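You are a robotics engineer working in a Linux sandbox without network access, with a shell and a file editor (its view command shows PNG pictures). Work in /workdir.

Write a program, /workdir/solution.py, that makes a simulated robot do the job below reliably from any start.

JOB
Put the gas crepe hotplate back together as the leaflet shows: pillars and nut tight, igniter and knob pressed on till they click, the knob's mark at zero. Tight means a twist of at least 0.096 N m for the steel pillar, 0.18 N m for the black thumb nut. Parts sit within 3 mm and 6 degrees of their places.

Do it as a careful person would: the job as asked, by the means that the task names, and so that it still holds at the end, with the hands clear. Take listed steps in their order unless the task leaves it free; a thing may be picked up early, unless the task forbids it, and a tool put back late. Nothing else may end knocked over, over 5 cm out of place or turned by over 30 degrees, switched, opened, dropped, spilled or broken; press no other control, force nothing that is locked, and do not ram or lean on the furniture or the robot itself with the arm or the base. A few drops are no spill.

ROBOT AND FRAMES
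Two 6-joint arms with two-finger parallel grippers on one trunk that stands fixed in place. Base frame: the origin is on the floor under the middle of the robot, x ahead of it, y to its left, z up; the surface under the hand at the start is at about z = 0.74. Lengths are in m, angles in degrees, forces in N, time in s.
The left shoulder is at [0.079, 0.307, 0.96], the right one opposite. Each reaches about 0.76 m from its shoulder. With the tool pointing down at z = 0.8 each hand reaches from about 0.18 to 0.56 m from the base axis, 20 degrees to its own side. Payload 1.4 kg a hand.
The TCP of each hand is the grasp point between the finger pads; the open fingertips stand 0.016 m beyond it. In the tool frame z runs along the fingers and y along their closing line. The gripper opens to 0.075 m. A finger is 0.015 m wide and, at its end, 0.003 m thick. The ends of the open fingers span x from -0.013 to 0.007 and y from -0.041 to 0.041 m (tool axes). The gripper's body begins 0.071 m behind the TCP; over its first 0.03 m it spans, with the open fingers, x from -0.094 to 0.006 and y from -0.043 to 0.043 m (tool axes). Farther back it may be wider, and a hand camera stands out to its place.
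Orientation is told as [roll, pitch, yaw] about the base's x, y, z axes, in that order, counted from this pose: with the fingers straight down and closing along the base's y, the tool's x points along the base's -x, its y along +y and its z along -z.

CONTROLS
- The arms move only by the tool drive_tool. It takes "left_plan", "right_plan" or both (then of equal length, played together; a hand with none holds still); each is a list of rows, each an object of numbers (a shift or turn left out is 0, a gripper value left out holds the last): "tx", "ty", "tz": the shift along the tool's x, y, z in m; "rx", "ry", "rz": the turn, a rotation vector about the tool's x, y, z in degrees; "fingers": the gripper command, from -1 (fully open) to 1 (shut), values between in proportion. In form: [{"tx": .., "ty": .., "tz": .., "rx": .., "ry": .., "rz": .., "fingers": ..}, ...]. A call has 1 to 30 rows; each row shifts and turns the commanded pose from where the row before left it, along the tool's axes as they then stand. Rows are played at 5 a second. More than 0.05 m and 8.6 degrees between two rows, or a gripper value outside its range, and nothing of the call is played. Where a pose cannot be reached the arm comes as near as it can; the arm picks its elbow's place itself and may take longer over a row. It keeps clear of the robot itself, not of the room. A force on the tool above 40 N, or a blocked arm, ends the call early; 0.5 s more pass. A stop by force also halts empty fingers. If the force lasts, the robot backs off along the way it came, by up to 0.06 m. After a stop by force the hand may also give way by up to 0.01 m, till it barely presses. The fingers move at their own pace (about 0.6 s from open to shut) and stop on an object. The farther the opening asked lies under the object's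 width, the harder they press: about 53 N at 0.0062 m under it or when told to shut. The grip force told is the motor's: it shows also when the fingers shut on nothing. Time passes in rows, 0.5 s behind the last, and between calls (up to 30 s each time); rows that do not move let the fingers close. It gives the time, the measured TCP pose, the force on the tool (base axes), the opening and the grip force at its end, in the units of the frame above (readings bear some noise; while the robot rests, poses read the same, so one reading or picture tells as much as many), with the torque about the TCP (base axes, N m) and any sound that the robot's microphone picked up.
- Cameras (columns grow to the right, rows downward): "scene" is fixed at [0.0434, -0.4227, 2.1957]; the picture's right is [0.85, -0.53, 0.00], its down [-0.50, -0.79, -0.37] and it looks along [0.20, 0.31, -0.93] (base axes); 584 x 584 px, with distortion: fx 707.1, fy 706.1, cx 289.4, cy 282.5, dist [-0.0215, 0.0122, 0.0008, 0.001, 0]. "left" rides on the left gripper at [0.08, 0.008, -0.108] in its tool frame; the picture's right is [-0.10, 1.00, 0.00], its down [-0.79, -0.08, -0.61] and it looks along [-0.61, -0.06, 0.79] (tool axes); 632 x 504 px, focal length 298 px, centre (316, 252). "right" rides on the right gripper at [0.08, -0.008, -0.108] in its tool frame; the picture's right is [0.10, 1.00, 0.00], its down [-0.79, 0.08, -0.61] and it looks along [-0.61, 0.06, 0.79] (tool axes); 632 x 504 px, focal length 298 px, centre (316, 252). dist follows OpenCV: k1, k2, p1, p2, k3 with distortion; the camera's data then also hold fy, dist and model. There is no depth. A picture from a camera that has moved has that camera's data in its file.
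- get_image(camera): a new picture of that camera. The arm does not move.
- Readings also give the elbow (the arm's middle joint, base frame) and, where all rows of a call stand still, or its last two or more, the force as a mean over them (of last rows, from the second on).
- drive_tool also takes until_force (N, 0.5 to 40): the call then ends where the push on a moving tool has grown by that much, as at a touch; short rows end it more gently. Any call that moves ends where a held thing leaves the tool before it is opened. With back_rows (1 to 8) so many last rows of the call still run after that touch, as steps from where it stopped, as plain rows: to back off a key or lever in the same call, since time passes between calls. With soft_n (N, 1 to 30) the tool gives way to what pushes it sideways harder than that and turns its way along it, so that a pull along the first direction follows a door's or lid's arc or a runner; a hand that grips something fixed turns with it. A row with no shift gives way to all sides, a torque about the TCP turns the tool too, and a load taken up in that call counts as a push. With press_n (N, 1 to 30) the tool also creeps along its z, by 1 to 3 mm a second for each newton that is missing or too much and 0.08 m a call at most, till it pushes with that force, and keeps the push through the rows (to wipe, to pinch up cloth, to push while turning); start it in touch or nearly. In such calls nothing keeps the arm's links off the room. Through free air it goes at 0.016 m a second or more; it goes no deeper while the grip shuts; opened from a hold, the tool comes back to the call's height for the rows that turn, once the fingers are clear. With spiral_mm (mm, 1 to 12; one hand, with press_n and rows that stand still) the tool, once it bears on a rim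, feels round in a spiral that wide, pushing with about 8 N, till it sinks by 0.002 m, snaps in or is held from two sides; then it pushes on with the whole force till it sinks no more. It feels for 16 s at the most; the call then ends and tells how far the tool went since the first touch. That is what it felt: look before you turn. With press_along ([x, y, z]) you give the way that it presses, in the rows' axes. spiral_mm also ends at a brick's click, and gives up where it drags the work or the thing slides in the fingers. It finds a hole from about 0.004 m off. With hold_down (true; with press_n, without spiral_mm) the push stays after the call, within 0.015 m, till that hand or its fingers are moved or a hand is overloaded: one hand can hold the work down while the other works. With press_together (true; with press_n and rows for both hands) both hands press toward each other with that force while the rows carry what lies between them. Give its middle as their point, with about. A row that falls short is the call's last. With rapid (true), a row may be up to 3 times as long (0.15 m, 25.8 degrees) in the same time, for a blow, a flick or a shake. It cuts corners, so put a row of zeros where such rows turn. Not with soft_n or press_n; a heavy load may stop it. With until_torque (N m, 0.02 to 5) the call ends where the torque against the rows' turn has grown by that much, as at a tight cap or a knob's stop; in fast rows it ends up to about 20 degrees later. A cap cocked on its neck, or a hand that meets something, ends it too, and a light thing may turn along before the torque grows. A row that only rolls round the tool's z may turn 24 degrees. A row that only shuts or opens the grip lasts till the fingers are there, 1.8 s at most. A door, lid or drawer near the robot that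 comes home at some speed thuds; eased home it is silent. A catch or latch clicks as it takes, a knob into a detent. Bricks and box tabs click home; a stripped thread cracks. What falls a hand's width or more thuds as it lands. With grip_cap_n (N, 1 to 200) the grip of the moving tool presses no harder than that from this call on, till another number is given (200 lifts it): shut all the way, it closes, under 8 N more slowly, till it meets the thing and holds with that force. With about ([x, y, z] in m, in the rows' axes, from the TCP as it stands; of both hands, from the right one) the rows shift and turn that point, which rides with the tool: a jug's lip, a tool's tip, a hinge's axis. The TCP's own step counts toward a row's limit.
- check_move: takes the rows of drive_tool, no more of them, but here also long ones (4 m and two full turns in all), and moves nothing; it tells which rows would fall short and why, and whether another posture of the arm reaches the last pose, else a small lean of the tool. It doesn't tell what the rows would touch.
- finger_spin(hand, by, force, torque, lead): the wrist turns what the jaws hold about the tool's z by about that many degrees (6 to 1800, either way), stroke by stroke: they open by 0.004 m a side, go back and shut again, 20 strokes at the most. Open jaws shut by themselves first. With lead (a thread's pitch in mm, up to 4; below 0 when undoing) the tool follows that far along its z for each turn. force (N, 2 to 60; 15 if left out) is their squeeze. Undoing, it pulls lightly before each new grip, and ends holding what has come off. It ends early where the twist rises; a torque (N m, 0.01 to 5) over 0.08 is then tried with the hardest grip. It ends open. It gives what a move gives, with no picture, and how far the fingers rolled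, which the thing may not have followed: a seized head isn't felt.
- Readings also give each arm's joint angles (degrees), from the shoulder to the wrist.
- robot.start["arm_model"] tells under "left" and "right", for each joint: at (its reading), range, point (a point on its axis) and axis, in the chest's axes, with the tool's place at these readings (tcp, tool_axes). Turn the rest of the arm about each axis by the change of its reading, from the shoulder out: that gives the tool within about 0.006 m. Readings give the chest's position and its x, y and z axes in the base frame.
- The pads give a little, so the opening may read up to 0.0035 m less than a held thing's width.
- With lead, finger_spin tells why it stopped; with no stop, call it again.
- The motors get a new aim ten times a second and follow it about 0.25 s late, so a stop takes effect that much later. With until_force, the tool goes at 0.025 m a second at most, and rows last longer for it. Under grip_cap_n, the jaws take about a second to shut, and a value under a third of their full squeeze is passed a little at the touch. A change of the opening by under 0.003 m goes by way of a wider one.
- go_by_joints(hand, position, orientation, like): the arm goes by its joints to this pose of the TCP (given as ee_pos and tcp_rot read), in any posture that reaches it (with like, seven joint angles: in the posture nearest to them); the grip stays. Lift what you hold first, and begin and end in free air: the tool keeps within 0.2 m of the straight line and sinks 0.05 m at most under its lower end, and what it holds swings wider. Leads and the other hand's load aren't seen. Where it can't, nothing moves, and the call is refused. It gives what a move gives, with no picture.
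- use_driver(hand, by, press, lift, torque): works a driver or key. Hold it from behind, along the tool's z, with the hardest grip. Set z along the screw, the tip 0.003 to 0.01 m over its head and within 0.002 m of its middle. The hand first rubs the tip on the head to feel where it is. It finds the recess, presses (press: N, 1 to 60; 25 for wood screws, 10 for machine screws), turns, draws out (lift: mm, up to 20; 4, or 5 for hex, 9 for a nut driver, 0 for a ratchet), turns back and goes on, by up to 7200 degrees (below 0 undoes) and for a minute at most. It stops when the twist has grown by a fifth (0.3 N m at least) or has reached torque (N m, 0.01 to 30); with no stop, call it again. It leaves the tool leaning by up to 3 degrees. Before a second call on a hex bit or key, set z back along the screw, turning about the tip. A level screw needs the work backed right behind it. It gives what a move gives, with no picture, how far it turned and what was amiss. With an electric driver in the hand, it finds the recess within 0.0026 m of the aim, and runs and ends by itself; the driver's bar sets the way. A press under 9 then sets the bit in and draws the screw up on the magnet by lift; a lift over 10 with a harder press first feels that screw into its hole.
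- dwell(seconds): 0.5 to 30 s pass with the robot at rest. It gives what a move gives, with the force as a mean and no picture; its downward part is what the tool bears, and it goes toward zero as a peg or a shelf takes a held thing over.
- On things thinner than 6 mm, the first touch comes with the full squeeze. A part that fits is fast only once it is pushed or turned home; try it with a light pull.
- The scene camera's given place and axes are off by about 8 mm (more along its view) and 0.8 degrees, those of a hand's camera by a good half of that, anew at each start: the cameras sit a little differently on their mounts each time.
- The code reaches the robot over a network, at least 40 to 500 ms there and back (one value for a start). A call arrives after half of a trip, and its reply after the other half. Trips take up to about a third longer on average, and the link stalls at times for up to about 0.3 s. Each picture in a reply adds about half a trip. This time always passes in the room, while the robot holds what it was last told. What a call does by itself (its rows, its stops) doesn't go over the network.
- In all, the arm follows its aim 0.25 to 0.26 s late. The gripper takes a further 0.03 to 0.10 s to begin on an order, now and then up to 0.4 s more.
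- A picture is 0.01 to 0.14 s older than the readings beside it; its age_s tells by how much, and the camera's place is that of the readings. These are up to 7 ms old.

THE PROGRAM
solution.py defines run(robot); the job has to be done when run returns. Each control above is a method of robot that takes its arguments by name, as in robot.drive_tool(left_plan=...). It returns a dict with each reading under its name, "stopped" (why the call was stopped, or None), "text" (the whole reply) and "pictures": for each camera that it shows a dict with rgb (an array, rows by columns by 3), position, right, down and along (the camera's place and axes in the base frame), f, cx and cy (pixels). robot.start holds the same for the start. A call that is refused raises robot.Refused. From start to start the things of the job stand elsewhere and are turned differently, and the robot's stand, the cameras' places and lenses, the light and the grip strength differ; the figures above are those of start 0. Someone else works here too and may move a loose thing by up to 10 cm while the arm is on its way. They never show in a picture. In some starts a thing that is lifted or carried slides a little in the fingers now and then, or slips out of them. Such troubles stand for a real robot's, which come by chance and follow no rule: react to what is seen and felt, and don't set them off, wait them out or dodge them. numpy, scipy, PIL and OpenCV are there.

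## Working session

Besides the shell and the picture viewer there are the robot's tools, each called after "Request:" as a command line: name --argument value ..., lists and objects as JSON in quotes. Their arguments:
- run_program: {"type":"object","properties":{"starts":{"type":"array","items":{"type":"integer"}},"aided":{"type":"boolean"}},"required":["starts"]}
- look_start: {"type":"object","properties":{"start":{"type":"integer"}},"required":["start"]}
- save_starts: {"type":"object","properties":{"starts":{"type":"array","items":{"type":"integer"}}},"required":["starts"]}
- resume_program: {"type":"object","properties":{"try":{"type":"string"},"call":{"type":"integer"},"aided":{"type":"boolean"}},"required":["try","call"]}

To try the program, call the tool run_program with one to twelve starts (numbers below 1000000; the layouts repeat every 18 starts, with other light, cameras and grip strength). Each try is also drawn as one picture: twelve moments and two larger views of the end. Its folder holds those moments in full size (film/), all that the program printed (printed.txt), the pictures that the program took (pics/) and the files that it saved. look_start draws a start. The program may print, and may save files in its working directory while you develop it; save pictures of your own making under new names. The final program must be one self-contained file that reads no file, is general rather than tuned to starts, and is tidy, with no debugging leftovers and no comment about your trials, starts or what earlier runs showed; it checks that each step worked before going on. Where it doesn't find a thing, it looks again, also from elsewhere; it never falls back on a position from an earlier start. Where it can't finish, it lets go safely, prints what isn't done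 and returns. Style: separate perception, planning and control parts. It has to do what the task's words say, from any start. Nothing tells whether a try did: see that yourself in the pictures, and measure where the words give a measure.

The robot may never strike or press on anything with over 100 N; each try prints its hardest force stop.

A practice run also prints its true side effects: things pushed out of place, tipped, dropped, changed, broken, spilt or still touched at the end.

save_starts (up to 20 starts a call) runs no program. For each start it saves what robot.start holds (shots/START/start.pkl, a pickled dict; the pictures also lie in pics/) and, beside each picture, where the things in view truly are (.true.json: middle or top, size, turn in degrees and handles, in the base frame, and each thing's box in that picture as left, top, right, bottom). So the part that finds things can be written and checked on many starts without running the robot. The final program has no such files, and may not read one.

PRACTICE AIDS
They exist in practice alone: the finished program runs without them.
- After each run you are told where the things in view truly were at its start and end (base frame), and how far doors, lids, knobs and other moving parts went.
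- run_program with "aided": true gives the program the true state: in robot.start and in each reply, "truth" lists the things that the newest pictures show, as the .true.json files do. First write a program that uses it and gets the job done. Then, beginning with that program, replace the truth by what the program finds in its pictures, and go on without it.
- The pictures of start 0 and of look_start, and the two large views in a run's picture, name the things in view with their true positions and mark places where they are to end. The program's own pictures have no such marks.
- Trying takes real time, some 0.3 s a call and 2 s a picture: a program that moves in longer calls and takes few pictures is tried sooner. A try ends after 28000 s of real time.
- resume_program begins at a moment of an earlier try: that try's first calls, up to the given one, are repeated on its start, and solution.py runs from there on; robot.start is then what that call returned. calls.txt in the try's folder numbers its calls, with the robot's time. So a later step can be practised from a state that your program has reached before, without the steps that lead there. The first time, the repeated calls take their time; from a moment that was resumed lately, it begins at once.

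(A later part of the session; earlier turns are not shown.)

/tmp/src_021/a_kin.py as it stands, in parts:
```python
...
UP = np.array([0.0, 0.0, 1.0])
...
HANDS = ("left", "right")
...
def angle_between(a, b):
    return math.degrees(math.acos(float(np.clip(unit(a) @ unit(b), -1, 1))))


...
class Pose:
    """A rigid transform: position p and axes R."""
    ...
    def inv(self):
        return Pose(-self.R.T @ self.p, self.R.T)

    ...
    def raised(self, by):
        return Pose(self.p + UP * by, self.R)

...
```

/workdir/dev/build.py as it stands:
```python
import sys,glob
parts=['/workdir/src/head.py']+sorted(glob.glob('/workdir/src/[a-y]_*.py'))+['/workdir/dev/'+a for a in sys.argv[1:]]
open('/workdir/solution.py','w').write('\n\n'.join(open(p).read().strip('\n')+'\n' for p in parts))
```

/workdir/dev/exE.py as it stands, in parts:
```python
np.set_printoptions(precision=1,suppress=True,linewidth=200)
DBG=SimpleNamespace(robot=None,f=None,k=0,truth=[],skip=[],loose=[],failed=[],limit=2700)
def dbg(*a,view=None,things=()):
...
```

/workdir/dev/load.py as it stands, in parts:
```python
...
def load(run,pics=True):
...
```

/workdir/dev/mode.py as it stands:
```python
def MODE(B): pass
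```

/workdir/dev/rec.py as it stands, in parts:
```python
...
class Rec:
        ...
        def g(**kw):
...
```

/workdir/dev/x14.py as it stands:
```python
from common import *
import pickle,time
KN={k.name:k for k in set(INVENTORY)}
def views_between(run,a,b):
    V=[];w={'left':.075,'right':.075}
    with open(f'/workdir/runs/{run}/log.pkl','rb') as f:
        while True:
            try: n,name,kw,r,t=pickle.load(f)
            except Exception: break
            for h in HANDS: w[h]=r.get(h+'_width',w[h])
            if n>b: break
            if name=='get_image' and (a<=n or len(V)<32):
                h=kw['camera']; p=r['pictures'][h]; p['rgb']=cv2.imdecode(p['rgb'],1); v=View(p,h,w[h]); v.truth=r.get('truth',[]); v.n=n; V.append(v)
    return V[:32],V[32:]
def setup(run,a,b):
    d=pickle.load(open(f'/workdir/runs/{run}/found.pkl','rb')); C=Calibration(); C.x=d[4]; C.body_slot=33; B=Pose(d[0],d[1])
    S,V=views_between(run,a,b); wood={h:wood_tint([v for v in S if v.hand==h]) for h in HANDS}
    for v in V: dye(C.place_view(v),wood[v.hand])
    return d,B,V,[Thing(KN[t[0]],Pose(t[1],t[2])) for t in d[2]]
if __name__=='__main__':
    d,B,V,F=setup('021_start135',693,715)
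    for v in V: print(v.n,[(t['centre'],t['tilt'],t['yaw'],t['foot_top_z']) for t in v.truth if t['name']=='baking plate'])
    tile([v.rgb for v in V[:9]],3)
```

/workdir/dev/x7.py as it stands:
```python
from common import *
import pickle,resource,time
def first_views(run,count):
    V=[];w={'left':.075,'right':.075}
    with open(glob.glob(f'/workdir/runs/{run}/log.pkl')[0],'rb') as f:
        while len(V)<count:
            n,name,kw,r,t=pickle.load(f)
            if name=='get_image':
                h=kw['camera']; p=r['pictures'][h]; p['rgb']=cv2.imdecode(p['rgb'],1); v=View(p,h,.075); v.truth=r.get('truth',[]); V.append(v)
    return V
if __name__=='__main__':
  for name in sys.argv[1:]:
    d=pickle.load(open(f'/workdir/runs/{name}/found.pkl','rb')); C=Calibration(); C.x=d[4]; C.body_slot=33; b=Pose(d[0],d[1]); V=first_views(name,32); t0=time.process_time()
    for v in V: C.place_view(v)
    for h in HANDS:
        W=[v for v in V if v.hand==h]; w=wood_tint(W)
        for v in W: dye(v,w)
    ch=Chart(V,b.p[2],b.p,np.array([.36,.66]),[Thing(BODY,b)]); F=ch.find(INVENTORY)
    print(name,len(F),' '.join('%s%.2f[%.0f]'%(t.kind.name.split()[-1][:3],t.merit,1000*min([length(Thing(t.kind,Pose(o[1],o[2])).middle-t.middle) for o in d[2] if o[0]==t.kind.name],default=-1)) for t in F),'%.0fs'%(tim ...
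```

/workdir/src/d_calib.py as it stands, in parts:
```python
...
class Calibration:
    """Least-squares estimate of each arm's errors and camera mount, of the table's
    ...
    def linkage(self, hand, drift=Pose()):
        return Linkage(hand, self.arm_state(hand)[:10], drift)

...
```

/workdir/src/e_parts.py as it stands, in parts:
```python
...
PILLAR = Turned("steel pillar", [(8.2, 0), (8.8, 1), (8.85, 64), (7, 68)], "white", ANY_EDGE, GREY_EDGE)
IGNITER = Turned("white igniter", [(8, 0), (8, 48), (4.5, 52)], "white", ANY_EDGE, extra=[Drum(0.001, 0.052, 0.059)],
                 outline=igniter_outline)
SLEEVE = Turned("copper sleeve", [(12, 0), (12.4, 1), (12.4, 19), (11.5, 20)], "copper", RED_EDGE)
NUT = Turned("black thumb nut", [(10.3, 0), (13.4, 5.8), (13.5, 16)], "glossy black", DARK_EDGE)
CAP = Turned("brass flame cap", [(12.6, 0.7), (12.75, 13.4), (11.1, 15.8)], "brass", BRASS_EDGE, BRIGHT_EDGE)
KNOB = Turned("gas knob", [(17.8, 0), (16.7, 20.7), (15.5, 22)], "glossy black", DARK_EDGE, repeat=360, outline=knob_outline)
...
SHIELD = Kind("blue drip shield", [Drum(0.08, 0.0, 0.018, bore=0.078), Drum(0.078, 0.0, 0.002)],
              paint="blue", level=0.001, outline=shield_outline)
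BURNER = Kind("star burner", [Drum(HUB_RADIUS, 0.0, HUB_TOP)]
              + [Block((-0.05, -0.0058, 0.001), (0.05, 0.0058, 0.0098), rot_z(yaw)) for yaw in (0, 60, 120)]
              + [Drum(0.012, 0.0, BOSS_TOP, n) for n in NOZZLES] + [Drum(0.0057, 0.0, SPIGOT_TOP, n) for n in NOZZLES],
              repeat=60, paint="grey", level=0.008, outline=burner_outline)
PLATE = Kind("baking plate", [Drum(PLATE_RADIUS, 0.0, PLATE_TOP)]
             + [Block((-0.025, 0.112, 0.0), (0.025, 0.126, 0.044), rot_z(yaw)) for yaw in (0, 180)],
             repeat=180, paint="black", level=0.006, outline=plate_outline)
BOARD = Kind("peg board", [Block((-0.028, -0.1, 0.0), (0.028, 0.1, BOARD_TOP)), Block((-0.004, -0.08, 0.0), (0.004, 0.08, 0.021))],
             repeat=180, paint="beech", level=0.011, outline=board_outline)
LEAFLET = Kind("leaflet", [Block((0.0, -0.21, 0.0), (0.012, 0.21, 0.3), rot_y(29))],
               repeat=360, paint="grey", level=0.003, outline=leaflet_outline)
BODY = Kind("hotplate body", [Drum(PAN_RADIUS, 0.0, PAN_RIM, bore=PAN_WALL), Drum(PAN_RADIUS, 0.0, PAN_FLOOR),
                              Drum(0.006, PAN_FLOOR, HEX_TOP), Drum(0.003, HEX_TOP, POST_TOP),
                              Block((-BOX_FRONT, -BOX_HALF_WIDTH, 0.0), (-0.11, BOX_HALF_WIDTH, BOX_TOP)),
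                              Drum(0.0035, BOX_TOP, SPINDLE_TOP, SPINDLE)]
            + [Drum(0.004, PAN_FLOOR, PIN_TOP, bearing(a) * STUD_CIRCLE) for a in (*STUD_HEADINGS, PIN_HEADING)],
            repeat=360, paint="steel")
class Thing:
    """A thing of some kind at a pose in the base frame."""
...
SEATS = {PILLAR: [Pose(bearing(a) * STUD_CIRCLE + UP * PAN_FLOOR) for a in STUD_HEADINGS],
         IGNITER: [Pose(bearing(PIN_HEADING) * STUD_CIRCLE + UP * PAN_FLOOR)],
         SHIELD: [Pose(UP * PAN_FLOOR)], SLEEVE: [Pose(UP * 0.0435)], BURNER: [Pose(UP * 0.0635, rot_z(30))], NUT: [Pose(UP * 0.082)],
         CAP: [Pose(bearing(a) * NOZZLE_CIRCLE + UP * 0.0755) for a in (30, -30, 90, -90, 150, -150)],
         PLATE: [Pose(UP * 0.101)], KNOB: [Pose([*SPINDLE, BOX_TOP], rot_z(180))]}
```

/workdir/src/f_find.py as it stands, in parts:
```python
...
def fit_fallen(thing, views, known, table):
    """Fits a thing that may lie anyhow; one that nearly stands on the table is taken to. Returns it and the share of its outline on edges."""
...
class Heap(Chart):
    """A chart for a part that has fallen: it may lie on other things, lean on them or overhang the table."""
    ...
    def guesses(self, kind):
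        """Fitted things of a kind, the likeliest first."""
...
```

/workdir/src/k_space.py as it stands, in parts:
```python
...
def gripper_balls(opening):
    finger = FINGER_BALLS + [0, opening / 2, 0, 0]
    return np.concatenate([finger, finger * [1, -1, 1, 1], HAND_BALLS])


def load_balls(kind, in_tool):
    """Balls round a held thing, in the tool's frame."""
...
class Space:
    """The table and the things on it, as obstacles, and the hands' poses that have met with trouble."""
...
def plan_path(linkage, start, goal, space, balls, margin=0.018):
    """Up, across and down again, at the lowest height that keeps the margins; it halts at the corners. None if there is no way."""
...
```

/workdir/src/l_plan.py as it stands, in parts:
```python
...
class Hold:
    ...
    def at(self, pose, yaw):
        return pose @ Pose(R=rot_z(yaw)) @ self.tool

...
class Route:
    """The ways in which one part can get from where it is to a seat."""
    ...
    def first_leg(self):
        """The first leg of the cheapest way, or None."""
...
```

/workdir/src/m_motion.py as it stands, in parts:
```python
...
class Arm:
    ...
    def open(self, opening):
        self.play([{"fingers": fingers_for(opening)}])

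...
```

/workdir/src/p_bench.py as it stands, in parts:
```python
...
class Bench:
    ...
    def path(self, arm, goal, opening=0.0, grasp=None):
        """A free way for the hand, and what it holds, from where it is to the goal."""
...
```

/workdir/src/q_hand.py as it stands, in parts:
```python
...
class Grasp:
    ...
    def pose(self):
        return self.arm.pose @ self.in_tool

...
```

```bash
cd /workdir/dev; cat > p19.py <<'E'
from x14 import *
def lean(T): return round(angle_between(T.R[:,2],-UP))
d,B,V,F=setup('021_start135',693,715); C=Calibration(); C.x=d[4]; C.body_slot=33; L={h:C.linkage(h) for h in HANDS}
ALL=[(PILLAR,3),(IGNITER,1),(SHIELD,1),(SLEEVE,1),(BURNER,1),(NUT,1),(CAP,6)]
K=[Thing(BODY,B)]+[Thing(k,B@s) for k,n in ALL for s in SEATS[k][:n]]+[t for t in F if t.kind in (KNOB,BOARD,LEAFLET)]
import os
if not os.path.exists('/tmp/pl.pkl'):
    th=Heap(V[:6],B.p[2],np.r_[.4,0,0],np.array([.26]*2),K,d[3]).guesses(PLATE)[0]; pickle.dump((th.pose.p,th.pose.R),open('/tmp/pl.pkl','wb'))
th=Thing(PLATE,Pose(*pickle.load(open('/tmp/pl.pkl','rb'))))
th,share=fit_fallen(th,V[6:9],K,B.p[2]); print(share,th.middle,th.pose.tilt)
R=Route(L,th,B@SEATS[PLATE][0],Space(B.p[2],K+[th]),d[3]); g=R.first_leg()
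print(g and (g.hand,g.cost,g.final,lean(g.hold.at(th.pose,g.yaw)),g.hold.at(th.pose,g.yaw).p))
if g:
    T=g.hold.at(th.pose,g.yaw); it=T.inv()@th.pose; balls=np.r_[gripper_balls(.005),load_balls(PLATE,it)]
    way=plan_path(L[g.hand],T.raised(.03),g.goal.raised(.033)@it.inv(),Space(B.p[2],K),balls); print(way and [w.p for w in way])
E
python3 p19.py | tail -4; sed -i 's/limit=2700/limit=3100/' exE.py; python3 build.py rec.py exE.py mode.py; python3 names.py | grep undefined
```

```text
fallen [442.7941   3.1727 798.9383] T11 c0.23 s0.18 m0.08
0.7369234952059659 [0.3045 0.0179 0.8001] 32.123517529452705
('right', np.float64(0.7740042115200314), True, 14, array([0.3611, 0.1157, 0.8406]))
[array([0.3611, 0.1157, 0.8956]), array([0.3611, 0.1157, 0.9206]), array([0.3611, 0.1157, 0.9456]), array([0.3611, 0.1157, 0.9456]), array([ 0.51  , -0.144 ,  0.9456]), array([ 0.51  , -0.144 ,  0.9456]), array([ 0.51  , -0.144 ,  0.9224]), array([ 0.51  , -0.144 ,  0.8991])]
```

Request:
run_program --starts '[163,164,165,167,169,170,171,174,175,176,177,178]' --aided true

```text
start 163: the simulator could not run this start; take another

start 164: the simulator could not run this start; take another

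start 165: the simulator could not run this start; take another

start 167: the simulator could not run this start; take another

start 169: the program ran to its end; ended at 2346 s after 665 calls; force stops 0; side effects: none; picture: runs/022_start169/film.png
truly, at the start (base frame, m): hotplate body middle [0.425, 0.075, 0.787], turned -90.0 degrees; blue drip shield middle [0.419, -0.191, 0.749], turned -89.0 degrees; copper sleeve middle [0.448, -0.358, 0.75], turned -39.0 degrees; star burner middle [0.317, -0.373, 0.751], turned 15.0 degrees; brass flame cap middle [0.271, -0.093, 0.748], turned -56.0 degrees; brass flame cap middle [0.225, 0.042, 0.748], turned -20.0 degrees; brass flame cap middle [0.305, -0.216, 0.748], turned 144.0 degrees; brass flame cap middle [0.643, -0.268, 0.748], turned 160.0 degrees; brass flame cap middle [0.556, -0.103, 0.748], turned -58.0 degrees; brass flame cap middle [0.616, 0.1, 0.748], turned -173.0 degrees; baking plate middle [0.479, 0.351, 0.762], turned -83.0 degrees; steel pillar middle [0.401, 0.528, 0.774], turned 42.0 degrees; steel pillar middle [0.292, 0.488, 0.774], turned -78.0 degrees; steel pillar middle [0.264, 0.346, 0.786], turned 102.0 degrees; white igniter middle [0.226, 0.294, 0.748], turned 102.0 degrees; black thumb nut middle [0.678, -0.14, 0.748], turned -60.0 degrees
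truly, at the end (base frame, m): hotplate body middle [0.425, 0.075, 0.787], turned -90.0 degrees; blue drip shield middle [0.445, 0.075, 0.789], turned -71.0 degrees; baking plate middle [0.447, 0.076, 0.863], turned -90.0 degrees; steel pillar middle [0.397, -0.009, 0.814], turned 70.0 degrees; white igniter middle [0.348, 0.075, 0.81], turned -75.0 degrees; gas knob middle [0.295, 0.075, 0.791], turned -89.0 degrees; peg board middle [0.269, 0.393, 0.75], turned -80.0 degrees; caramel pot middle [0.29, -0.765, 0.749], turned -90.0 degrees; rolled ham galette middle [0.49, -0.75, 0.752], turned -82.0 degrees
done 2346.2 []

start 170: the simulator could not run this start; take another

start 171: the program ran to its end; ended at 2024 s after 632 calls; force stops 0; side effects: none; picture: runs/022_start171/film.png
truly, at the start (base frame, m): hotplate body middle [0.475, -0.025, 0.787], turned -90.0 degrees; blue drip shield middle [0.642, -0.287, 0.749], turned 4.0 degrees; copper sleeve middle [0.563, -0.424, 0.75], turned 151.0 degrees; star burner middle [0.402, -0.435, 0.751], turned -173.0 degrees; brass flame cap middle [0.287, -0.208, 0.748], turned -138.0 degrees; brass flame cap middle [0.467, -0.289, 0.748], turned 159.0 degrees; brass flame cap middle [0.365, -0.272, 0.748], turned -22.0 degrees; brass flame cap middle [0.519, -0.234, 0.748], turned -150.0 degrees; brass flame cap middle [0.268, -0.069, 0.748], turned -59.0 degrees; brass flame cap middle [0.437, -0.215, 0.748], turned -78.0 degrees; baking plate middle [0.538, 0.24, 0.762], turned -87.0 degrees; steel pillar middle [0.371, 0.366, 0.774], turned 105.0 degrees; steel pillar middle [0.413, 0.278, 0.757], turned -87.0 degrees; steel pillar middle [0.337, 0.244, 0.786],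 turned 26.0 degrees; white igniter middle [0.279, 0.264, 0.769], turned -6.0 degrees; black thumb nut middle [0.648, -0.542, 0.748], turned -19.0 degrees
truly, at the end (base frame, m): hotplate body middle [0.475, -0.025, 0.787], turned -90.0 degrees; blue drip shield middle [0.495, -0.025, 0.789], turned 34.0 degrees; star burner middle [0.495, -0.025, 0.814], turned -30.0 degrees; brass flame cap middle [0.494, -0.084, 0.824], turned -90.0 degrees; baking plate middle [0.497, -0.024, 0.863], turned -90.0 degrees; steel pillar middle [0.447, -0.109, 0.814], turned -74.0 degrees; steel pillar middle [0.592, -0.025, 0.814], turned -5.0 degrees; white igniter middle [0.398, -0.025, 0.81], turned -7.0 degrees; gas knob middle [0.345, -0.025, 0.791], turned -90.0 degrees; peg board middle [0.348, 0.253, 0.75], turned -93.0 degrees
done 2024.0 []

start 174: the simulator could not run this start; take another

start 175: the simulator could not run this start; take another

start 176: the program ran to its end; ended at 2232 s after 661 calls; force stops 0; side effects: none; picture: runs/022_start176/film.png
truly, at the start (base frame, m): hotplate body middle [0.471, 0.081, 0.787], turned -92.0 degrees; blue drip shield middle [0.729, -0.153, 0.749], turned -2.0 degrees; copper sleeve middle [0.624, -0.315, 0.75], turned 87.0 degrees; star burner middle [0.428, -0.391, 0.751], turned -100.0 degrees; brass flame cap middle [0.309, -0.143, 0.748], turned 49.0 degrees; brass flame cap middle [0.543, -0.098, 0.748], turned -96.0 degrees; brass flame cap middle [0.382, -0.146, 0.748], turned -17.0 degrees; brass flame cap middle [0.694, 0.017, 0.748], turned 16.0 degrees; brass flame cap middle [0.459, -0.074, 0.748], turned 61.0 degrees; brass flame cap middle [0.354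, -0.229, 0.748], turned -23.0 degrees; baking plate middle [0.536, 0.351, 0.762], turned -88.0 degrees; steel pillar middle [0.361, 0.564, 0.774], turned 6.0 degrees; steel pillar middle [0.265, 0.54, 0.774], turned -2.0 degrees; steel pillar middle [0.286, 0.392, 0.749], turned -87.0 degrees; white igniter middle [0.363, 0.347, 0.781], turned 174.0 degrees; black thumb nut middle [0.518, -0.205, 0.748], turned 53.0 degrees
truly, at the end (base frame, m): hotplate body middle [0.471, 0.082, 0.787], turned -92.0 degrees; blue drip shield middle [0.491, 0.081, 0.789], turned -14.0 degrees; star burner middle [0.491, 0.08, 0.814], turned -92.0 degrees; baking plate middle [0.492, 0.082, 0.863], turned -91.0 degrees; steel pillar middle [0.588, 0.078, 0.814], turned 141.0 degrees; steel pillar middle [0.445, 0.166, 0.814], turned 0.0 degrees; gas knob middle [0.341, 0.085, 0.791], turned -91.0 degrees; peg board middle [0.349, 0.401, 0.75], turned -95.0 degrees; caramel pot middle [0.34, -0.765, 0.749], turned -90.0 degrees; rolled jam pancake middle [0.44, -0.75, 0.752], turned -95.0 degrees
done 2232.2 []

start 177: the program ran to its end; ended at 203 s after 121 calls; force stops 0; side effects: none; picture: runs/022_start177/film.png
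truly, at the start (base frame, m): hotplate body middle [0.536, 0.02, 0.787], turned -87.0 degrees; blue drip shield middle [0.589, -0.219, 0.749], turned -89.0 degrees; copper sleeve middle [0.79, -0.133, 0.75], turned -99.0 degrees; star burner middle [0.514, -0.426, 0.751], turned -138.0 degrees; brass flame cap middle [0.363, -0.154, 0.748], turned 37.0 degrees; brass flame cap middle [0.391, -0.289, 0.748], turned 28.0 degrees; brass flame cap middle [0.415, -0.164, 0.748], turned -53.0 degrees; brass flame cap middle [0.334, -0.042, 0.748], turned -34.0 degrees; brass flame cap middle [0.347, -0.217, 0.748], turned 100.0 degrees; brass flame cap middle [0.349, -0.361, 0.748], turned -115.0 degrees; baking plate middle [0.564, 0.344, 0.762], turned -93.0 degrees; steel pillar middle [0.35, 0.525, 0.774], turned -46.0 degrees; steel pillar middle [0.408, 0.412, 0.786], turned -84.0 degrees; steel pillar middle [0.326, 0.321, 0.774], turned -40.0 degrees; white igniter middle [0.323, 0.286, 0.748], turned -92.0 degrees; black thumb nut middle [0.766, -0.206, 0.748], turned -150.0 degrees
truly, at the end (base frame, m): hotplate body middle [0.536, 0.02, 0.787], turned -87.0 degrees; blue drip shield middle [0.589, -0.219, 0.749], turned -89.0 degrees; copper sleeve middle [0.79, -0.133, 0.75], turned -99.0 degrees; star burner middle [0.514, -0.426, 0.751], turned -138.0 degrees; brass flame cap middle [0.391, -0.289, 0.748], turned 28.0 degrees; brass flame cap middle [0.349, -0.361, 0.748], turned -115.0 degrees; baking plate middle [0.564, 0.344, 0.762], turned -93.0 degrees; steel pillar middle [0.35, 0.525, 0.774], turned -46.0 degrees; steel pillar middle [0.408, 0.412, 0.786], turned -84.0 degrees; steel pillar middle [0.326, 0.321, 0.774], turned -40.0 degrees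; white igniter middle [0.323, 0.286, 0.748], turned -92.0 degrees; black thumb nut middle [0.766, -0.206, 0.748], turned -150.0 degrees; gas knob middle [0.305, 0.22, 0.751], turned 5.0 degrees; peg board middle [0.385, 0.37, 0.75], turned -90.0 degrees
FAIL 201.9 Setback('dev stop')

start 178: the program ran to its end; ended at 2560 s after 795 calls; force stops 0; side effects: none; picture: runs/022_start178/film.png
truly, at the start (base frame, m): hotplate body middle [0.537, 0.175, 0.787], turned -89.0 degrees; blue drip shield middle [0.768, -0.165, 0.749], turned 6.0 degrees; copper sleeve middle [0.792, -0.288, 0.75], turned -105.0 degrees; star burner middle [0.522, -0.324, 0.751], turned -89.0 degrees; brass flame cap middle [0.444, 0.017, 0.748], turned -7.0 degrees; brass flame cap middle [0.362, -0.023, 0.748], turned -43.0 degrees; brass flame cap middle [0.567, -0.124, 0.748], turned 158.0 degrees; brass flame cap middle [0.421, -0.193, 0.748], turned -4.0 degrees; brass flame cap middle [0.55, -0.068, 0.748], turned -15.0 degrees; brass flame cap middle [0.384, -0.115, 0.748], turned 102.0 degrees; baking plate middle [0.579, 0.497, 0.762], turned 82.0 degrees; steel pillar middle [0.414, 0.577, 0.774], turned -25.0 degrees; steel pillar middle [0.362, 0.559, 0.786], turned 30.0 degrees; steel pillar middle [0.415, 0.449, 0.774], turned 168.0 degrees; white igniter middle [0.313, 0.378, 0.769], turned -163.0 degrees; black thumb nut middle [0.68, -0.041, 0.748], turned -58.0 degrees
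truly, at the end (base frame, m): hotplate body middle [0.537, 0.176, 0.787], turned -88.0 degrees; blue drip shield middle [0.558, 0.177, 0.789], turned 68.0 degrees; copper sleeve middle [0.557, 0.177, 0.794], turned -14.0 degrees; star burner middle [0.558, 0.177, 0.814], turned -88.0 degrees; brass flame cap middle [0.556, 0.237, 0.824], turned -151.0 degrees; baking plate middle [0.549, 0.173, 0.865], turned 95.0 degrees; steel pillar middle [0.506, 0.259, 0.814], turned -18.0 degrees; steel pillar middle [0.511, 0.091, 0.814], turned 117.0 degrees; white igniter middle [0.46, 0.174, 0.81], turned -162.0 degrees; gas knob middle [0.407, 0.172, 0.791], turned -86.0 degrees; peg board middle [0.371, 0.46, 0.75], turned -90.0 degrees; caramel pot middle [0.39, -0.715, 0.749], turned -90.0 degrees; rolled jam pancake middle [0.49, -0.7, 0.752], turned -95.0 degrees
done 2559.5 ['baking plate']
```

```bash
cd /workdir/runs; ls -d 022*; for d in 022_*; do echo "== $d $(ls $d | tr '\n' ' ')"; tail -n 2 $d/trace.txt | cut -c1-160; done; free -m; df -h /workdir /tmp | cat; cat 022_start177/trace.txt | cut -c1-200 | tail -60
```

```text
022_start163
022_start164
022_start165
022_start167
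022_start169
022_start170
022_start171
022_start174
022_start175
022_start176
022_start177
022_start178
== 022_start163 log.pkl pics printed.txt solution.py trace.txt 
11 20s calibrate left 5 0 [ 0.  -0.   0.2  4.5  0.2 -1.6  4.3 -0.5  0.1 -0.1 -1.7  0.1 -0.3  0.9  0.6  0.2] 
44 76s calibrate right 5 0 [ 0.4 -0.2  0.2  0.7 -0.4 -1.3 -4.   0.1 -0.  -0.1 -0.1 -2.8 -2.8 -0.6  0.1 -0.1] 
== 022_start164 log.pkl pics printed.txt solution.py trace.txt 
11 17s calibrate left 5 0 [-0.8 -0.3 -0.2 -2.7  1.3 -0.5 -4.   2.2  0.2 -0.  -4.5 -1.2  4.2 -0.5 -0.1 -0.1] 
44 72s calibrate right 5 0 [-0.2  0.2 -0.2  0.7  1.4 -2.4  6.7 10.9 -0.1  0.   4.7  1.1 -9.8  0.2  0.  -0.4] 
== 022_start165 log.pkl pics printed.txt solution.py trace.txt 
44 81s calibrate right 5 0 [-0.4 -0.1  0.2 -0.2 -1.7  3.2  2.3 -4.1  0.1  0.1  7.9  0.7 -5.5  0.2 -0.1  0. ] 
66 119s chart 18 ['gas knob'] 
== 022_start167 log.pkl pics printed.txt solution.py trace.txt 
11 22s calibrate left 5 0 [ 0.1  0.  -0.   1.3 -2.2  4.   2.7 -0.1  0.1 -0.  -3.   2.9  3.1 -0.2 -0.   0.1] 
44 95s calibrate right 5 0 [-0.4 -0.   0.2  2.1 -0.6  1.1  1.4 -4.1 -0.  -0.   2.5 -4.2 -5.4  0.2 -0.2  0.2] 
== 022_start169 calls.txt dbg film film.png found.pkl log.pkl pics printed.txt solution.py trace.txt 
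660 2328s bear [ 0.4 -0.2 -0.8 -0.1 -0.2 -0.3] snap 
664 2336s check False 0.70/37 [ 0.2  0.2 -1.   0.   0.  -0.7]  #151
== 022_start170 log.pkl pics printed.txt solution.py trace.txt 
11 16s calibrate left 5 0 [ 0.3 -0.2  0.   1.4  4.   1.1  0.2 -0.7 -0.2  0.1 -1.6 -3.3 -1.1 -0.   0.1  0. ] 
44 76s calibrate right 5 0 [ 0.6 -0.3  0.3 -0.4 -0.2 -1.   0.1  0.7  0.   0.1 -4.3 -0.5 -0.4 -0.1  1.   0.2] 
== 022_start171 calls.txt dbg film film.png found.pkl log.pkl pics printed.txt solution.py trace.txt 
627 2008s bear [-0.4  0.4 -1.2  0.1 -0.  -0.3] snap 
631 2015s check False 0.65/42 [ 0.1 -0.3  0.2  0.  -0.   0.3]  #135
== 022_start174 log.pkl pics printed.txt solution.py trace.txt 
11 19s calibrate left 5 0 [-0.1 -0.2 -0.5 -2.9 -0.3  1.7 -3.8  0.3  0.1  0.  -3.1 -0.7 -0.9 -0.4  0.3 -0.1] 
44 77s calibrate right 5 0 [-0.9 -0.   0.3 -1.  -3.3  0.4  5.2 -2.5  0.   0.1  1.9  0.6 -2.4  0.2  0.3 -0. ] 
== 022_start175 log.pkl pics printed.txt solution.py trace.txt 
44 74s calibrate right 5 0 [ 0.9  0.2  0.2  3.3  3.2 -0.8  2.  -2.4 -0.  -0.   3.4 -3.1  1.8  0.   0.1  0. ] 
66 113s chart 18 ['brass flame cap', 'brass flame cap'] 
== 022_start176 calls.txt dbg film film.png found.pkl log.pkl pics printed.txt solution.py trace.txt 
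656 2216s   pressed [-0.9  1.1  0.8  0.1  0.2  0.2] snap 
660 2224s check True 0.63/50 [ 0.1 -0.1 -0.5 -0.   0.   0.4]  #142
== 022_start177 calls.txt film film.png found.pkl log.pkl pics printed.txt solution.py trace.txt 
<run_path>.Setback: dev stop
 
== 022_start178 calls.txt dbg film film.png found.pkl log.pkl pics printed.txt solution.py trace.txt 
790 2546s bear [ 0.1 -1.6 -0.6 -0.  -0.1 -0.3] snap 
794 2553s check True 0.68/43 [ 0.1 -0.  -0.3  0.  -0.   3. ]  #149
               total        used        free      shared  buff/cache   available
Mem:            3987         393        3548          13         301        3593
Swap:              0           0           0
Filesystem      Size  Used Avail Use% Mounted on
/dev/vda        252G  7.7G   74G  10% /
/dev/vda        252G  7.7G   74G  10% /
11 17s calibrate left 5 4 [ 0.1 -0.6 -0.6 -4.7 -0.5 -0.3 -7.4  0.5 -0.1 -0.1  3.3 -3.  -1.2  0.   0.3  0.2] 
15 24s calibrate left 7 6 [ 0.1 -0.6 -0.6 -4.7 -0.5 -0.3 -7.4  0.5 -0.1 -0.1  3.3 -3.  -1.2  0.   0.3  0.2] 
19 30s calibrate left 9 8 [ 0.1 -0.6 -0.6 -4.7 -0.5 -0.3 -7.4  0.5 -0.1 -0.1  3.3 -3.  -1.2  0.   0.3  0.2] 
19 30s !! the left camera could not be matched with the hotplate's body 
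29 44s calibrate left 5 5 [ 0.1 -0.6 -0.6 -4.7 -0.5 -0.2 -7.4  0.5 -0.1 -0.1  3.4 -3.1 -1.1 -0.   0.4  0.3] 
33 50s calibrate left 7 7 [ 0.1 -0.6 -0.6 -4.7 -0.5 -0.2 -7.4  0.5 -0.1 -0.1  3.4 -3.1 -1.1 -0.   0.4  0.3] 
37 56s calibrate left 9 9 [ 0.1 -0.6 -0.6 -4.7 -0.5 -0.2 -7.4  0.5 -0.1 -0.1  3.4 -3.1 -1.1 -0.   0.4  0.3] 
37 56s !! the left camera could not be matched with the hotplate's body 
47 70s calibrate left 5 5 [ 0.1 -0.6 -0.6 -4.7 -0.5 -0.2 -7.4  0.5 -0.1 -0.1  3.5 -3.1 -1.  -0.   0.4  0.3] 
51 76s calibrate left 7 7 [ 0.1 -0.6 -0.6 -4.7 -0.5 -0.2 -7.4  0.5 -0.1 -0.1  3.5 -3.1 -1.  -0.   0.4  0.3] 
55 82s calibrate left 9 9 [ 0.1 -0.6 -0.6 -4.7 -0.5 -0.2 -7.4  0.5 -0.1 -0.1  3.5 -3.1 -1.  -0.   0.4  0.3] 
55 82s !! the left camera could not be matched with the hotplate's body 
65 96s calibrate left 5 5 [ 0.1 -0.7 -0.6 -4.7 -0.5 -0.2 -7.4  0.5 -0.1 -0.1  3.5 -3.1 -1.  -0.   0.4  0.3] 
69 102s calibrate left 7 7 [ 0.1 -0.7 -0.6 -4.7 -0.5 -0.2 -7.4  0.5 -0.1 -0.1  3.5 -3.1 -1.  -0.   0.4  0.3] 
73 109s calibrate left 9 9 [ 0.1 -0.7 -0.6 -4.7 -0.5 -0.2 -7.4  0.5 -0.1 -0.1  3.5 -3.1 -1.  -0.   0.4  0.3] 
73 109s !! the left camera could not be matched with the hotplate's body 
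73 109s !! GIVE UP 
76 115s survey 0 table 738.7 [567.   17.9 738.7] 2.1  
121 202s !! BUG Traceback (most recent call last):
  File "solution.py", line 2886, in insist
    return step(*details)
  File "solution.py", line 2861, in mount
    self.carry(kind, seat)
    ~~~~~~~~~~^^^^^^^^^^^^
  File "solution.py", line 2762, in carry
    hands, leg = self.hands, self.choose_leg(kind, seat)
                             ~~~~~~~~~~~~~~~^^^^^^^^^^^^
  File "solution.py", line 2757, in choose_leg
    bench.search(kind, loose[0].middle if loose else None)
    ~~~~~~~~~~~~^^^^^^^^^^^^^^^^^^^^^^^^^^^^^^^^^^^^^^^^^^
  File "solution.py", line 2324, in search
    found = next(iter(self.chart(views, self.calibration.body.p, (0.36, 0.66), self.things).find([kind])), None)
                      ~~~~~~~~~~^^^^^^^^^^^^^^^^^^^^^^^^^^^^^^^^^^^^^^^^^^^^^^^^^^^^^^^^^^^
  File "solution.py", line 2231, in chart
    dye(self.calibration.place_view(view), self.wood[view.hand])
                                           ~~~~~~~~~^^^^^^^^^^^
KeyError: 'left'
 
121 202s !! GIVE UP 
121 202s Traceback (most recent call last):
  File "solution.py", line 3000, in run
    try: job.work(); print("done",robot.t,DBG.failed)
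         ~~~~~~~~^^
  File "solution.py", line 2908, in work
    self.insist(self.mount, kind, seat)
    ~~~~~~~~~~~^^^^^^^^^^^^^^^^^^^^^^^^
  File "solution.py", line 2894, in insist
    if len(DBG.failed) >= 2 or self.bench.robot.t > DBG.limit: raise Setback("dev stop")  #DBG
                                                               ^^^^^^^^^^^^^^^^^^^^^^^^^
<run_path>.Setback: dev stop
 
```

```bash
dmesg 2>/dev/null | grep -i "oom\|killed" | tail -8 | cut -c1-200; cd /workdir/runs; for d in 022_*; do echo $d $(stat -c '%y' $d/solution.py | cut -c12-19) $(stat -c '%y' $d/log.pkl | cut -c12-19); done; cd ../dev; python3 x7.py 021_start131 | awk '{print $NF, $(NF-1)}'; cat ../src/head.py; cat ../src/d_calib.py
```

```text
022_start163 05:23:29 05:26:30
022_start164 05:23:25 05:26:13
022_start165 05:22:00 05:27:32
022_start167 05:22:42 05:26:04
022_start169 05:22:02 06:44:02
022_start170 05:23:29 05:26:27
022_start171 05:22:39 06:34:51
022_start174 05:23:32 05:26:32
022_start175 05:22:01 05:27:32
022_start176 05:22:01 06:41:21
022_start177 05:22:43 05:39:41
022_start178 05:22:46 06:49:19
378 35s
import functools
import itertools
import math
from types import SimpleNamespace

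import cv2
import numpy as np

# ======================================================================================
# Perception: calibration of arms and cameras, and the pose of the hotplate's body
# ======================================================================================

NOMINAL_TABLE = 0.74
ARM_SPREAD = [0.7, 0.4, 0.5, 2.4, 2.4, 2.5, 7.0, 3.0, 0.2, 0.2]
MOUNT_SPREAD = [4.0, 3.0, 5.0, 0.4, 0.4, 0.3]
PICTURE_SPREAD = np.array([0.55, 0.6, 0.4, 0.11, 0.11, 0.12])


class Calibration:
    """Least-squares estimate of each arm's errors and camera mount, of the table's
    height, and of the body's place. The body gets new unknowns whenever it may have moved.
    Lengths in the state are in mm, angles in degrees."""

    SLOT = {"left": 0, "right": 16}
    TABLE = 32

    def __init__(self):
        self.x = np.zeros(33)
        self.terms = []
        self.covariance = None
        self.body_slot = None
        self.bare = True
        spread = np.r_[ARM_SPREAD, MOUNT_SPREAD, ARM_SPREAD, MOUNT_SPREAD, 2.0]
        self.add(np.arange(33), lambda x: x / spread)

    def add(self, slots, residual):
        self.terms.append(SimpleNamespace(slots=np.asarray(slots), residual=residual, J=None, r=None))
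        self.solve()

    def solve(self, afresh=False):
        """One Gauss-Newton step; terms keep their linearisation unless afresh."""
        H, b = np.zeros((len(self.x),) * 2), np.zeros(len(self.x))
        for term in self.terms:
            x = self.x[term.slots]
            if term.J is None or afresh:
                r = term.residual(x)
                term.J = np.stack([(term.residual(x + d) - r) / 0.01 for d in np.eye(len(x)) * 0.01], 1)
                term.r = r - term.J @ x
            H[np.ix_(term.slots, term.slots)] += term.J.T @ term.J
            b[term.slots] += term.J.T @ term.r
        self.covariance = np.linalg.inv(H)
        self.x = -self.covariance @ b

    def arm_state(self, hand):
        return self.x[self.SLOT[hand]:self.SLOT[hand] + 16]

    def linkage(self, hand, drift=Pose()):
        return Linkage(hand, self.arm_state(hand)[:10], drift)

    def mount(self, hand):
        return MOUNT[hand].nudged(self.arm_state(hand)[10:])

    @property
    def table(self):
        return NOMINAL_TABLE + self.x[self.TABLE] / 1000

    @staticmethod
    def body_pose(table, place):
        return Pose([place[0] / 1000, place[1] / 1000, NOMINAL_TABLE + table / 1000], rot_z(place[2]))

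    @property
    def body(self):
        return self.body_pose(self.x[self.TABLE], self.x[self.body_slot:self.body_slot + 3])

    def put_body(self, pose, shift, turn):
        """The body now stands near this pose, within shift mm and turn degrees."""
        mean = np.array([pose.p[0] * 1000, pose.p[1] * 1000, pose.yaw])
        self.body_slot = len(self.x)
        self.x = np.r_[self.x, mean]
        self.add(self.body_slot + np.arange(3), lambda x: (x - mean) / [shift, shift, turn])

    def loosen_body(self, shift, turn):
        """The body may have been nudged by about shift mm and turn degrees."""
        old, self.body_slot = self.body_slot, len(self.x)
        self.x = np.r_[self.x, self.x[old:old + 3]]
        self.add(np.r_[old:old + 3, self.body_slot:self.body_slot + 3],
                 lambda x: (x[3:] - x[:3]) / [shift, shift, turn])

    def place_view(self, view):
        """Gives the view its calibrated camera pose and masks the robot's own parts."""
        view.mount = self.mount(view.hand)
        view.camera = self.linkage(view.hand).pose(view.q) @ view.mount
        view.clear[:] = 1
        cover_gripper(view, view.mount)
        cover_deck(view)
        return view

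    def learn_mount(self, views):
        """Measures where the camera sits from the fingers' outline in views of one empty hand."""
        hand = views[0].hand
        for view in views:
            view.clear[:] = 1
        sights = [(view, lambda eye, w=view.opening: finger_outline(w), lambda x: MOUNT[hand].nudged(x).inv())
                  for view in views]
        guesses = [[x, y, z, 0, 0, 0] for x, y, z in itertools.product((-4, 4), (-3, 3), (-6, 6))]
        fits = [fit_edges(sights[:2], guess, 0, MOUNT_SPREAD, (16, 10, 6, 4, 2)) for guess in guesses]
        x, information, agree, count = fit_edges(sights, max(fits, key=lambda f: f[2])[0], 0, MOUNT_SPREAD, (4, 3, 2))
        if agree > 0.6 * count:
            weights = self.weights(information, np.array([0.6, 0.4, 0.6, 0.3, 0.3, 0.2]))
            self.add(self.SLOT[hand] + np.arange(10, 16), lambda mount: weights @ (mount - x))
        for view in views:
            self.place_view(view)
        return agree > 0.6 * count

    @staticmethod
    def weights(information, noise):
        covariance = np.linalg.inv(information + np.eye(6) * 1e-4) + np.diag(noise ** 2)
        return np.linalg.cholesky(np.linalg.inv(covariance)).T

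    def view_slots(self, hand):
        return np.r_[self.SLOT[hand]:self.SLOT[hand] + 16, self.TABLE, self.body_slot:self.body_slot + 3]

    def camera_on_body(self, hand, q, x):
        """The camera in the body's frame, drawn back to the stated TCP so that turns pivot there."""
        camera = Linkage(hand, x[:10]).pose(q) @ MOUNT[hand].nudged(x[10:16])
        return self.body_pose(x[16], x[17:]).inv() @ camera @ MOUNT[hand].inv()

    def expectation(self, view):
        """Where the view's camera should be on the body, and the covariance of that."""
        slots = self.view_slots(view.hand)
        x = self.x[slots]
        expected = self.camera_on_body(view.hand, view.q, x)
        J = np.stack([self.camera_on_body(view.hand, view.q, x + d).minus(expected) / 0.01
                      for d in np.eye(len(x)) * 0.01], 1)
        return expected, J @ self.covariance[np.ix_(slots, slots)] @ J.T + np.diag(PICTURE_SPREAD ** 2)

    def sight_body(self, view, learn=True, slack=0.0, nudge=0.0):
        """Fits the body in a view and corrects the view's camera pose. Tells whether it fitted.

        Slack allows for a load on the arm, and nudge for a shift of the body on the table; both are in mm."""
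        hand = view.hand
        expected, covariance = self.expectation(view)
        root = np.linalg.cholesky(covariance + np.diag([1, 1, 1, 0.1, 0.1, 0.1]) * slack ** 2 + np.diag([1, 1, 0.1, 0.005, 0.005, 0.15]) * nudge ** 2)

        def place(z):
            return (expected.nudged(root @ z) @ MOUNT[hand]).inv()

        def pan(eye):
            return pan_outline(eye, self.bare)

        def whole(eye):
            return pan(eye) + box_outline(eye)

        z, unit_spread = np.zeros(6), np.full(6, 1.5)
        rim = rim_outline().points[::10]
        doubt = max(np.abs(view.pixels(place(d).apply(rim)) - view.pixels(place(z).apply(rim))).mean() for d in np.eye(6))
        if doubt > 2.0:
            z = self.search_body(view, place, pan, doubt)
        z, information, agree, count = fit_edges([(view, whole, place)], z, 0, unit_spread, (4, 3, 2, 2), 0.5)
        if agree < max(25 if self.bare or nudge else 13, 0.45 * count) or length(z) > 6:
            return False
        measured = expected.nudged(root @ z)
        if learn:
            inverse_root = np.linalg.inv(root)
            weights = self.weights(inverse_root.T @ information @ inverse_root, PICTURE_SPREAD)
            q = view.q
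            self.add(self.view_slots(hand), lambda x: weights @ self.camera_on_body(hand, q, x).minus(measured))
        view.camera = self.body @ measured @ MOUNT[hand]
        return True

    @staticmethod
    def search_body(view, place, pan, doubt):
        """A wide search: first the round pan, then its turn from the red box."""
        guesses = np.random.default_rng(0).normal(size=(int(np.clip(doubt ** 2 * 6, 100, 2500)), 6)) * 1.3
        eye = place(np.zeros(6)).inv().p
        width = 4 if doubt > 6 else 2
        scores = placement_scores(view, pan(eye) + box_outline(eye), [place(z) for z in guesses], width)
        reaches = (12, 8, 5, 3) if doubt > 6 else (6, 4, 3)
        fits = [fit_edges([(view, pan, place)], guesses[i], 0, np.full(6, 1.5), reaches) for i in np.argsort(-scores)[:4]]
        z, information = max(fits, key=lambda f: f[2] - 0.2 * f[0] @ f[0])[:2]
        loosest = np.linalg.eigh(information)[1][:, 0]
        turns = [z + loosest * (t - z @ loosest) for t in np.linspace(-4, 4, 81)]
        box = box_outline(place(z).inv().p)
        scores = placement_scores(view, box, [place(t) for t in turns], 1.5) - np.linspace(-4, 4, 81) ** 2 * 0.004
        return turns[int(np.argmax(scores))]
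```

```bash
cd /workdir; ls; ls dev src; wc src/*; ls -d runs/* 2>/dev/null | tail; free -m
```

```text
dev
pics
runs
shots
solution.py
src
start0
view
dev:
build.py
common.py
d1.py
d2.py
d3.py
d4.py
data.py
e1.py
e2.py
e3.py
e4.py
e5.py
e6.py
ed.py
ex1.py
ex2.py
ex3.py
exA.py
exB.py
exC.py
exD.py
exE.py
exF.py
exlib.py
f.sh
fing.py
fing2.py
fit1.py
g1.pkl
g1.py
g2.py
g3.pkl
g3.py
g4.py
g5.py
g6.py
geo0.py
geo1.py
geo2.py
geo3.py
geo4.py
geo5.py
geo6.py
geo7.py
geo8.py
geo9.py
k1.py
k2.py
kin.py
kin0.py
lay.py
layouts.py
lg.py
load.py
mode.py
names.py
notes.py
p1.py
p10.py
p11.py
p12.py
p13.py
p14.py
p15.py
p16.py
p17.py
p18.py
p19.py
p2.py
p3.py
p4.py
p5.py
p6.py
p7.py
p8.py
p9.py
pnp0.py
pnp1.py
prep.py
pv.py
q1.py
q2.py
q3.py
q4.py
r1.py
r2.py
r3.py
rec.py
replay.py
s1.py
t1.py
t2.py
t3.py
t4.py
t5.py
t6.py
t7.py
t8.py
t_cal.py
tr.py
v1.py
v2.py
v3.py
w1.py
x1.py
x10.py
x11.py
x12.py
x13.py
x14.py
x15.py
x2.py
x3.py
x4.py
x5.py
x6.py
x7.py
x8.py
x9.py
y1.py
z1.py
z2.py
z3.py
z4.py
z5.py
z6.py
z7.py

src:
a_kin.py
b_vision.py
c_shapes.py
d_calib.py
e_parts.py
f_find.py
g_track.py
head.py
k_space.py
l_plan.py
m_motion.py
p_bench.py
q_hand.py
r_job.py
   209    966   7528 src/a_kin.py
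   248   1466  11795 src/b_vision.py
   122    817   6442 src/c_shapes.py
   178    974   8525 src/d_calib.py
   231   1395  11922 src/e_parts.py
   357   2384  20141 src/f_find.py
    70    436   3840 src/g_track.py
     8     16    112 src/head.py
   176   1249   9161 src/k_space.py
   302   2279  17578 src/l_plan.py
   159    808   7131 src/m_motion.py
   252   1448  13236 src/p_bench.py
   397   2387  21816 src/q_hand.py
   199    986   9330 src/r_job.py
  2908  17611 148557 total
runs/022_start165
runs/022_start167
runs/022_start169
runs/022_start170
runs/022_start171
runs/022_start174
runs/022_start175
runs/022_start176
runs/022_start177
runs/022_start178
               total        used        free      shared  buff/cache   available
Mem:            3987         395        3361          13         485        3591
Swap:              0           0           0
```

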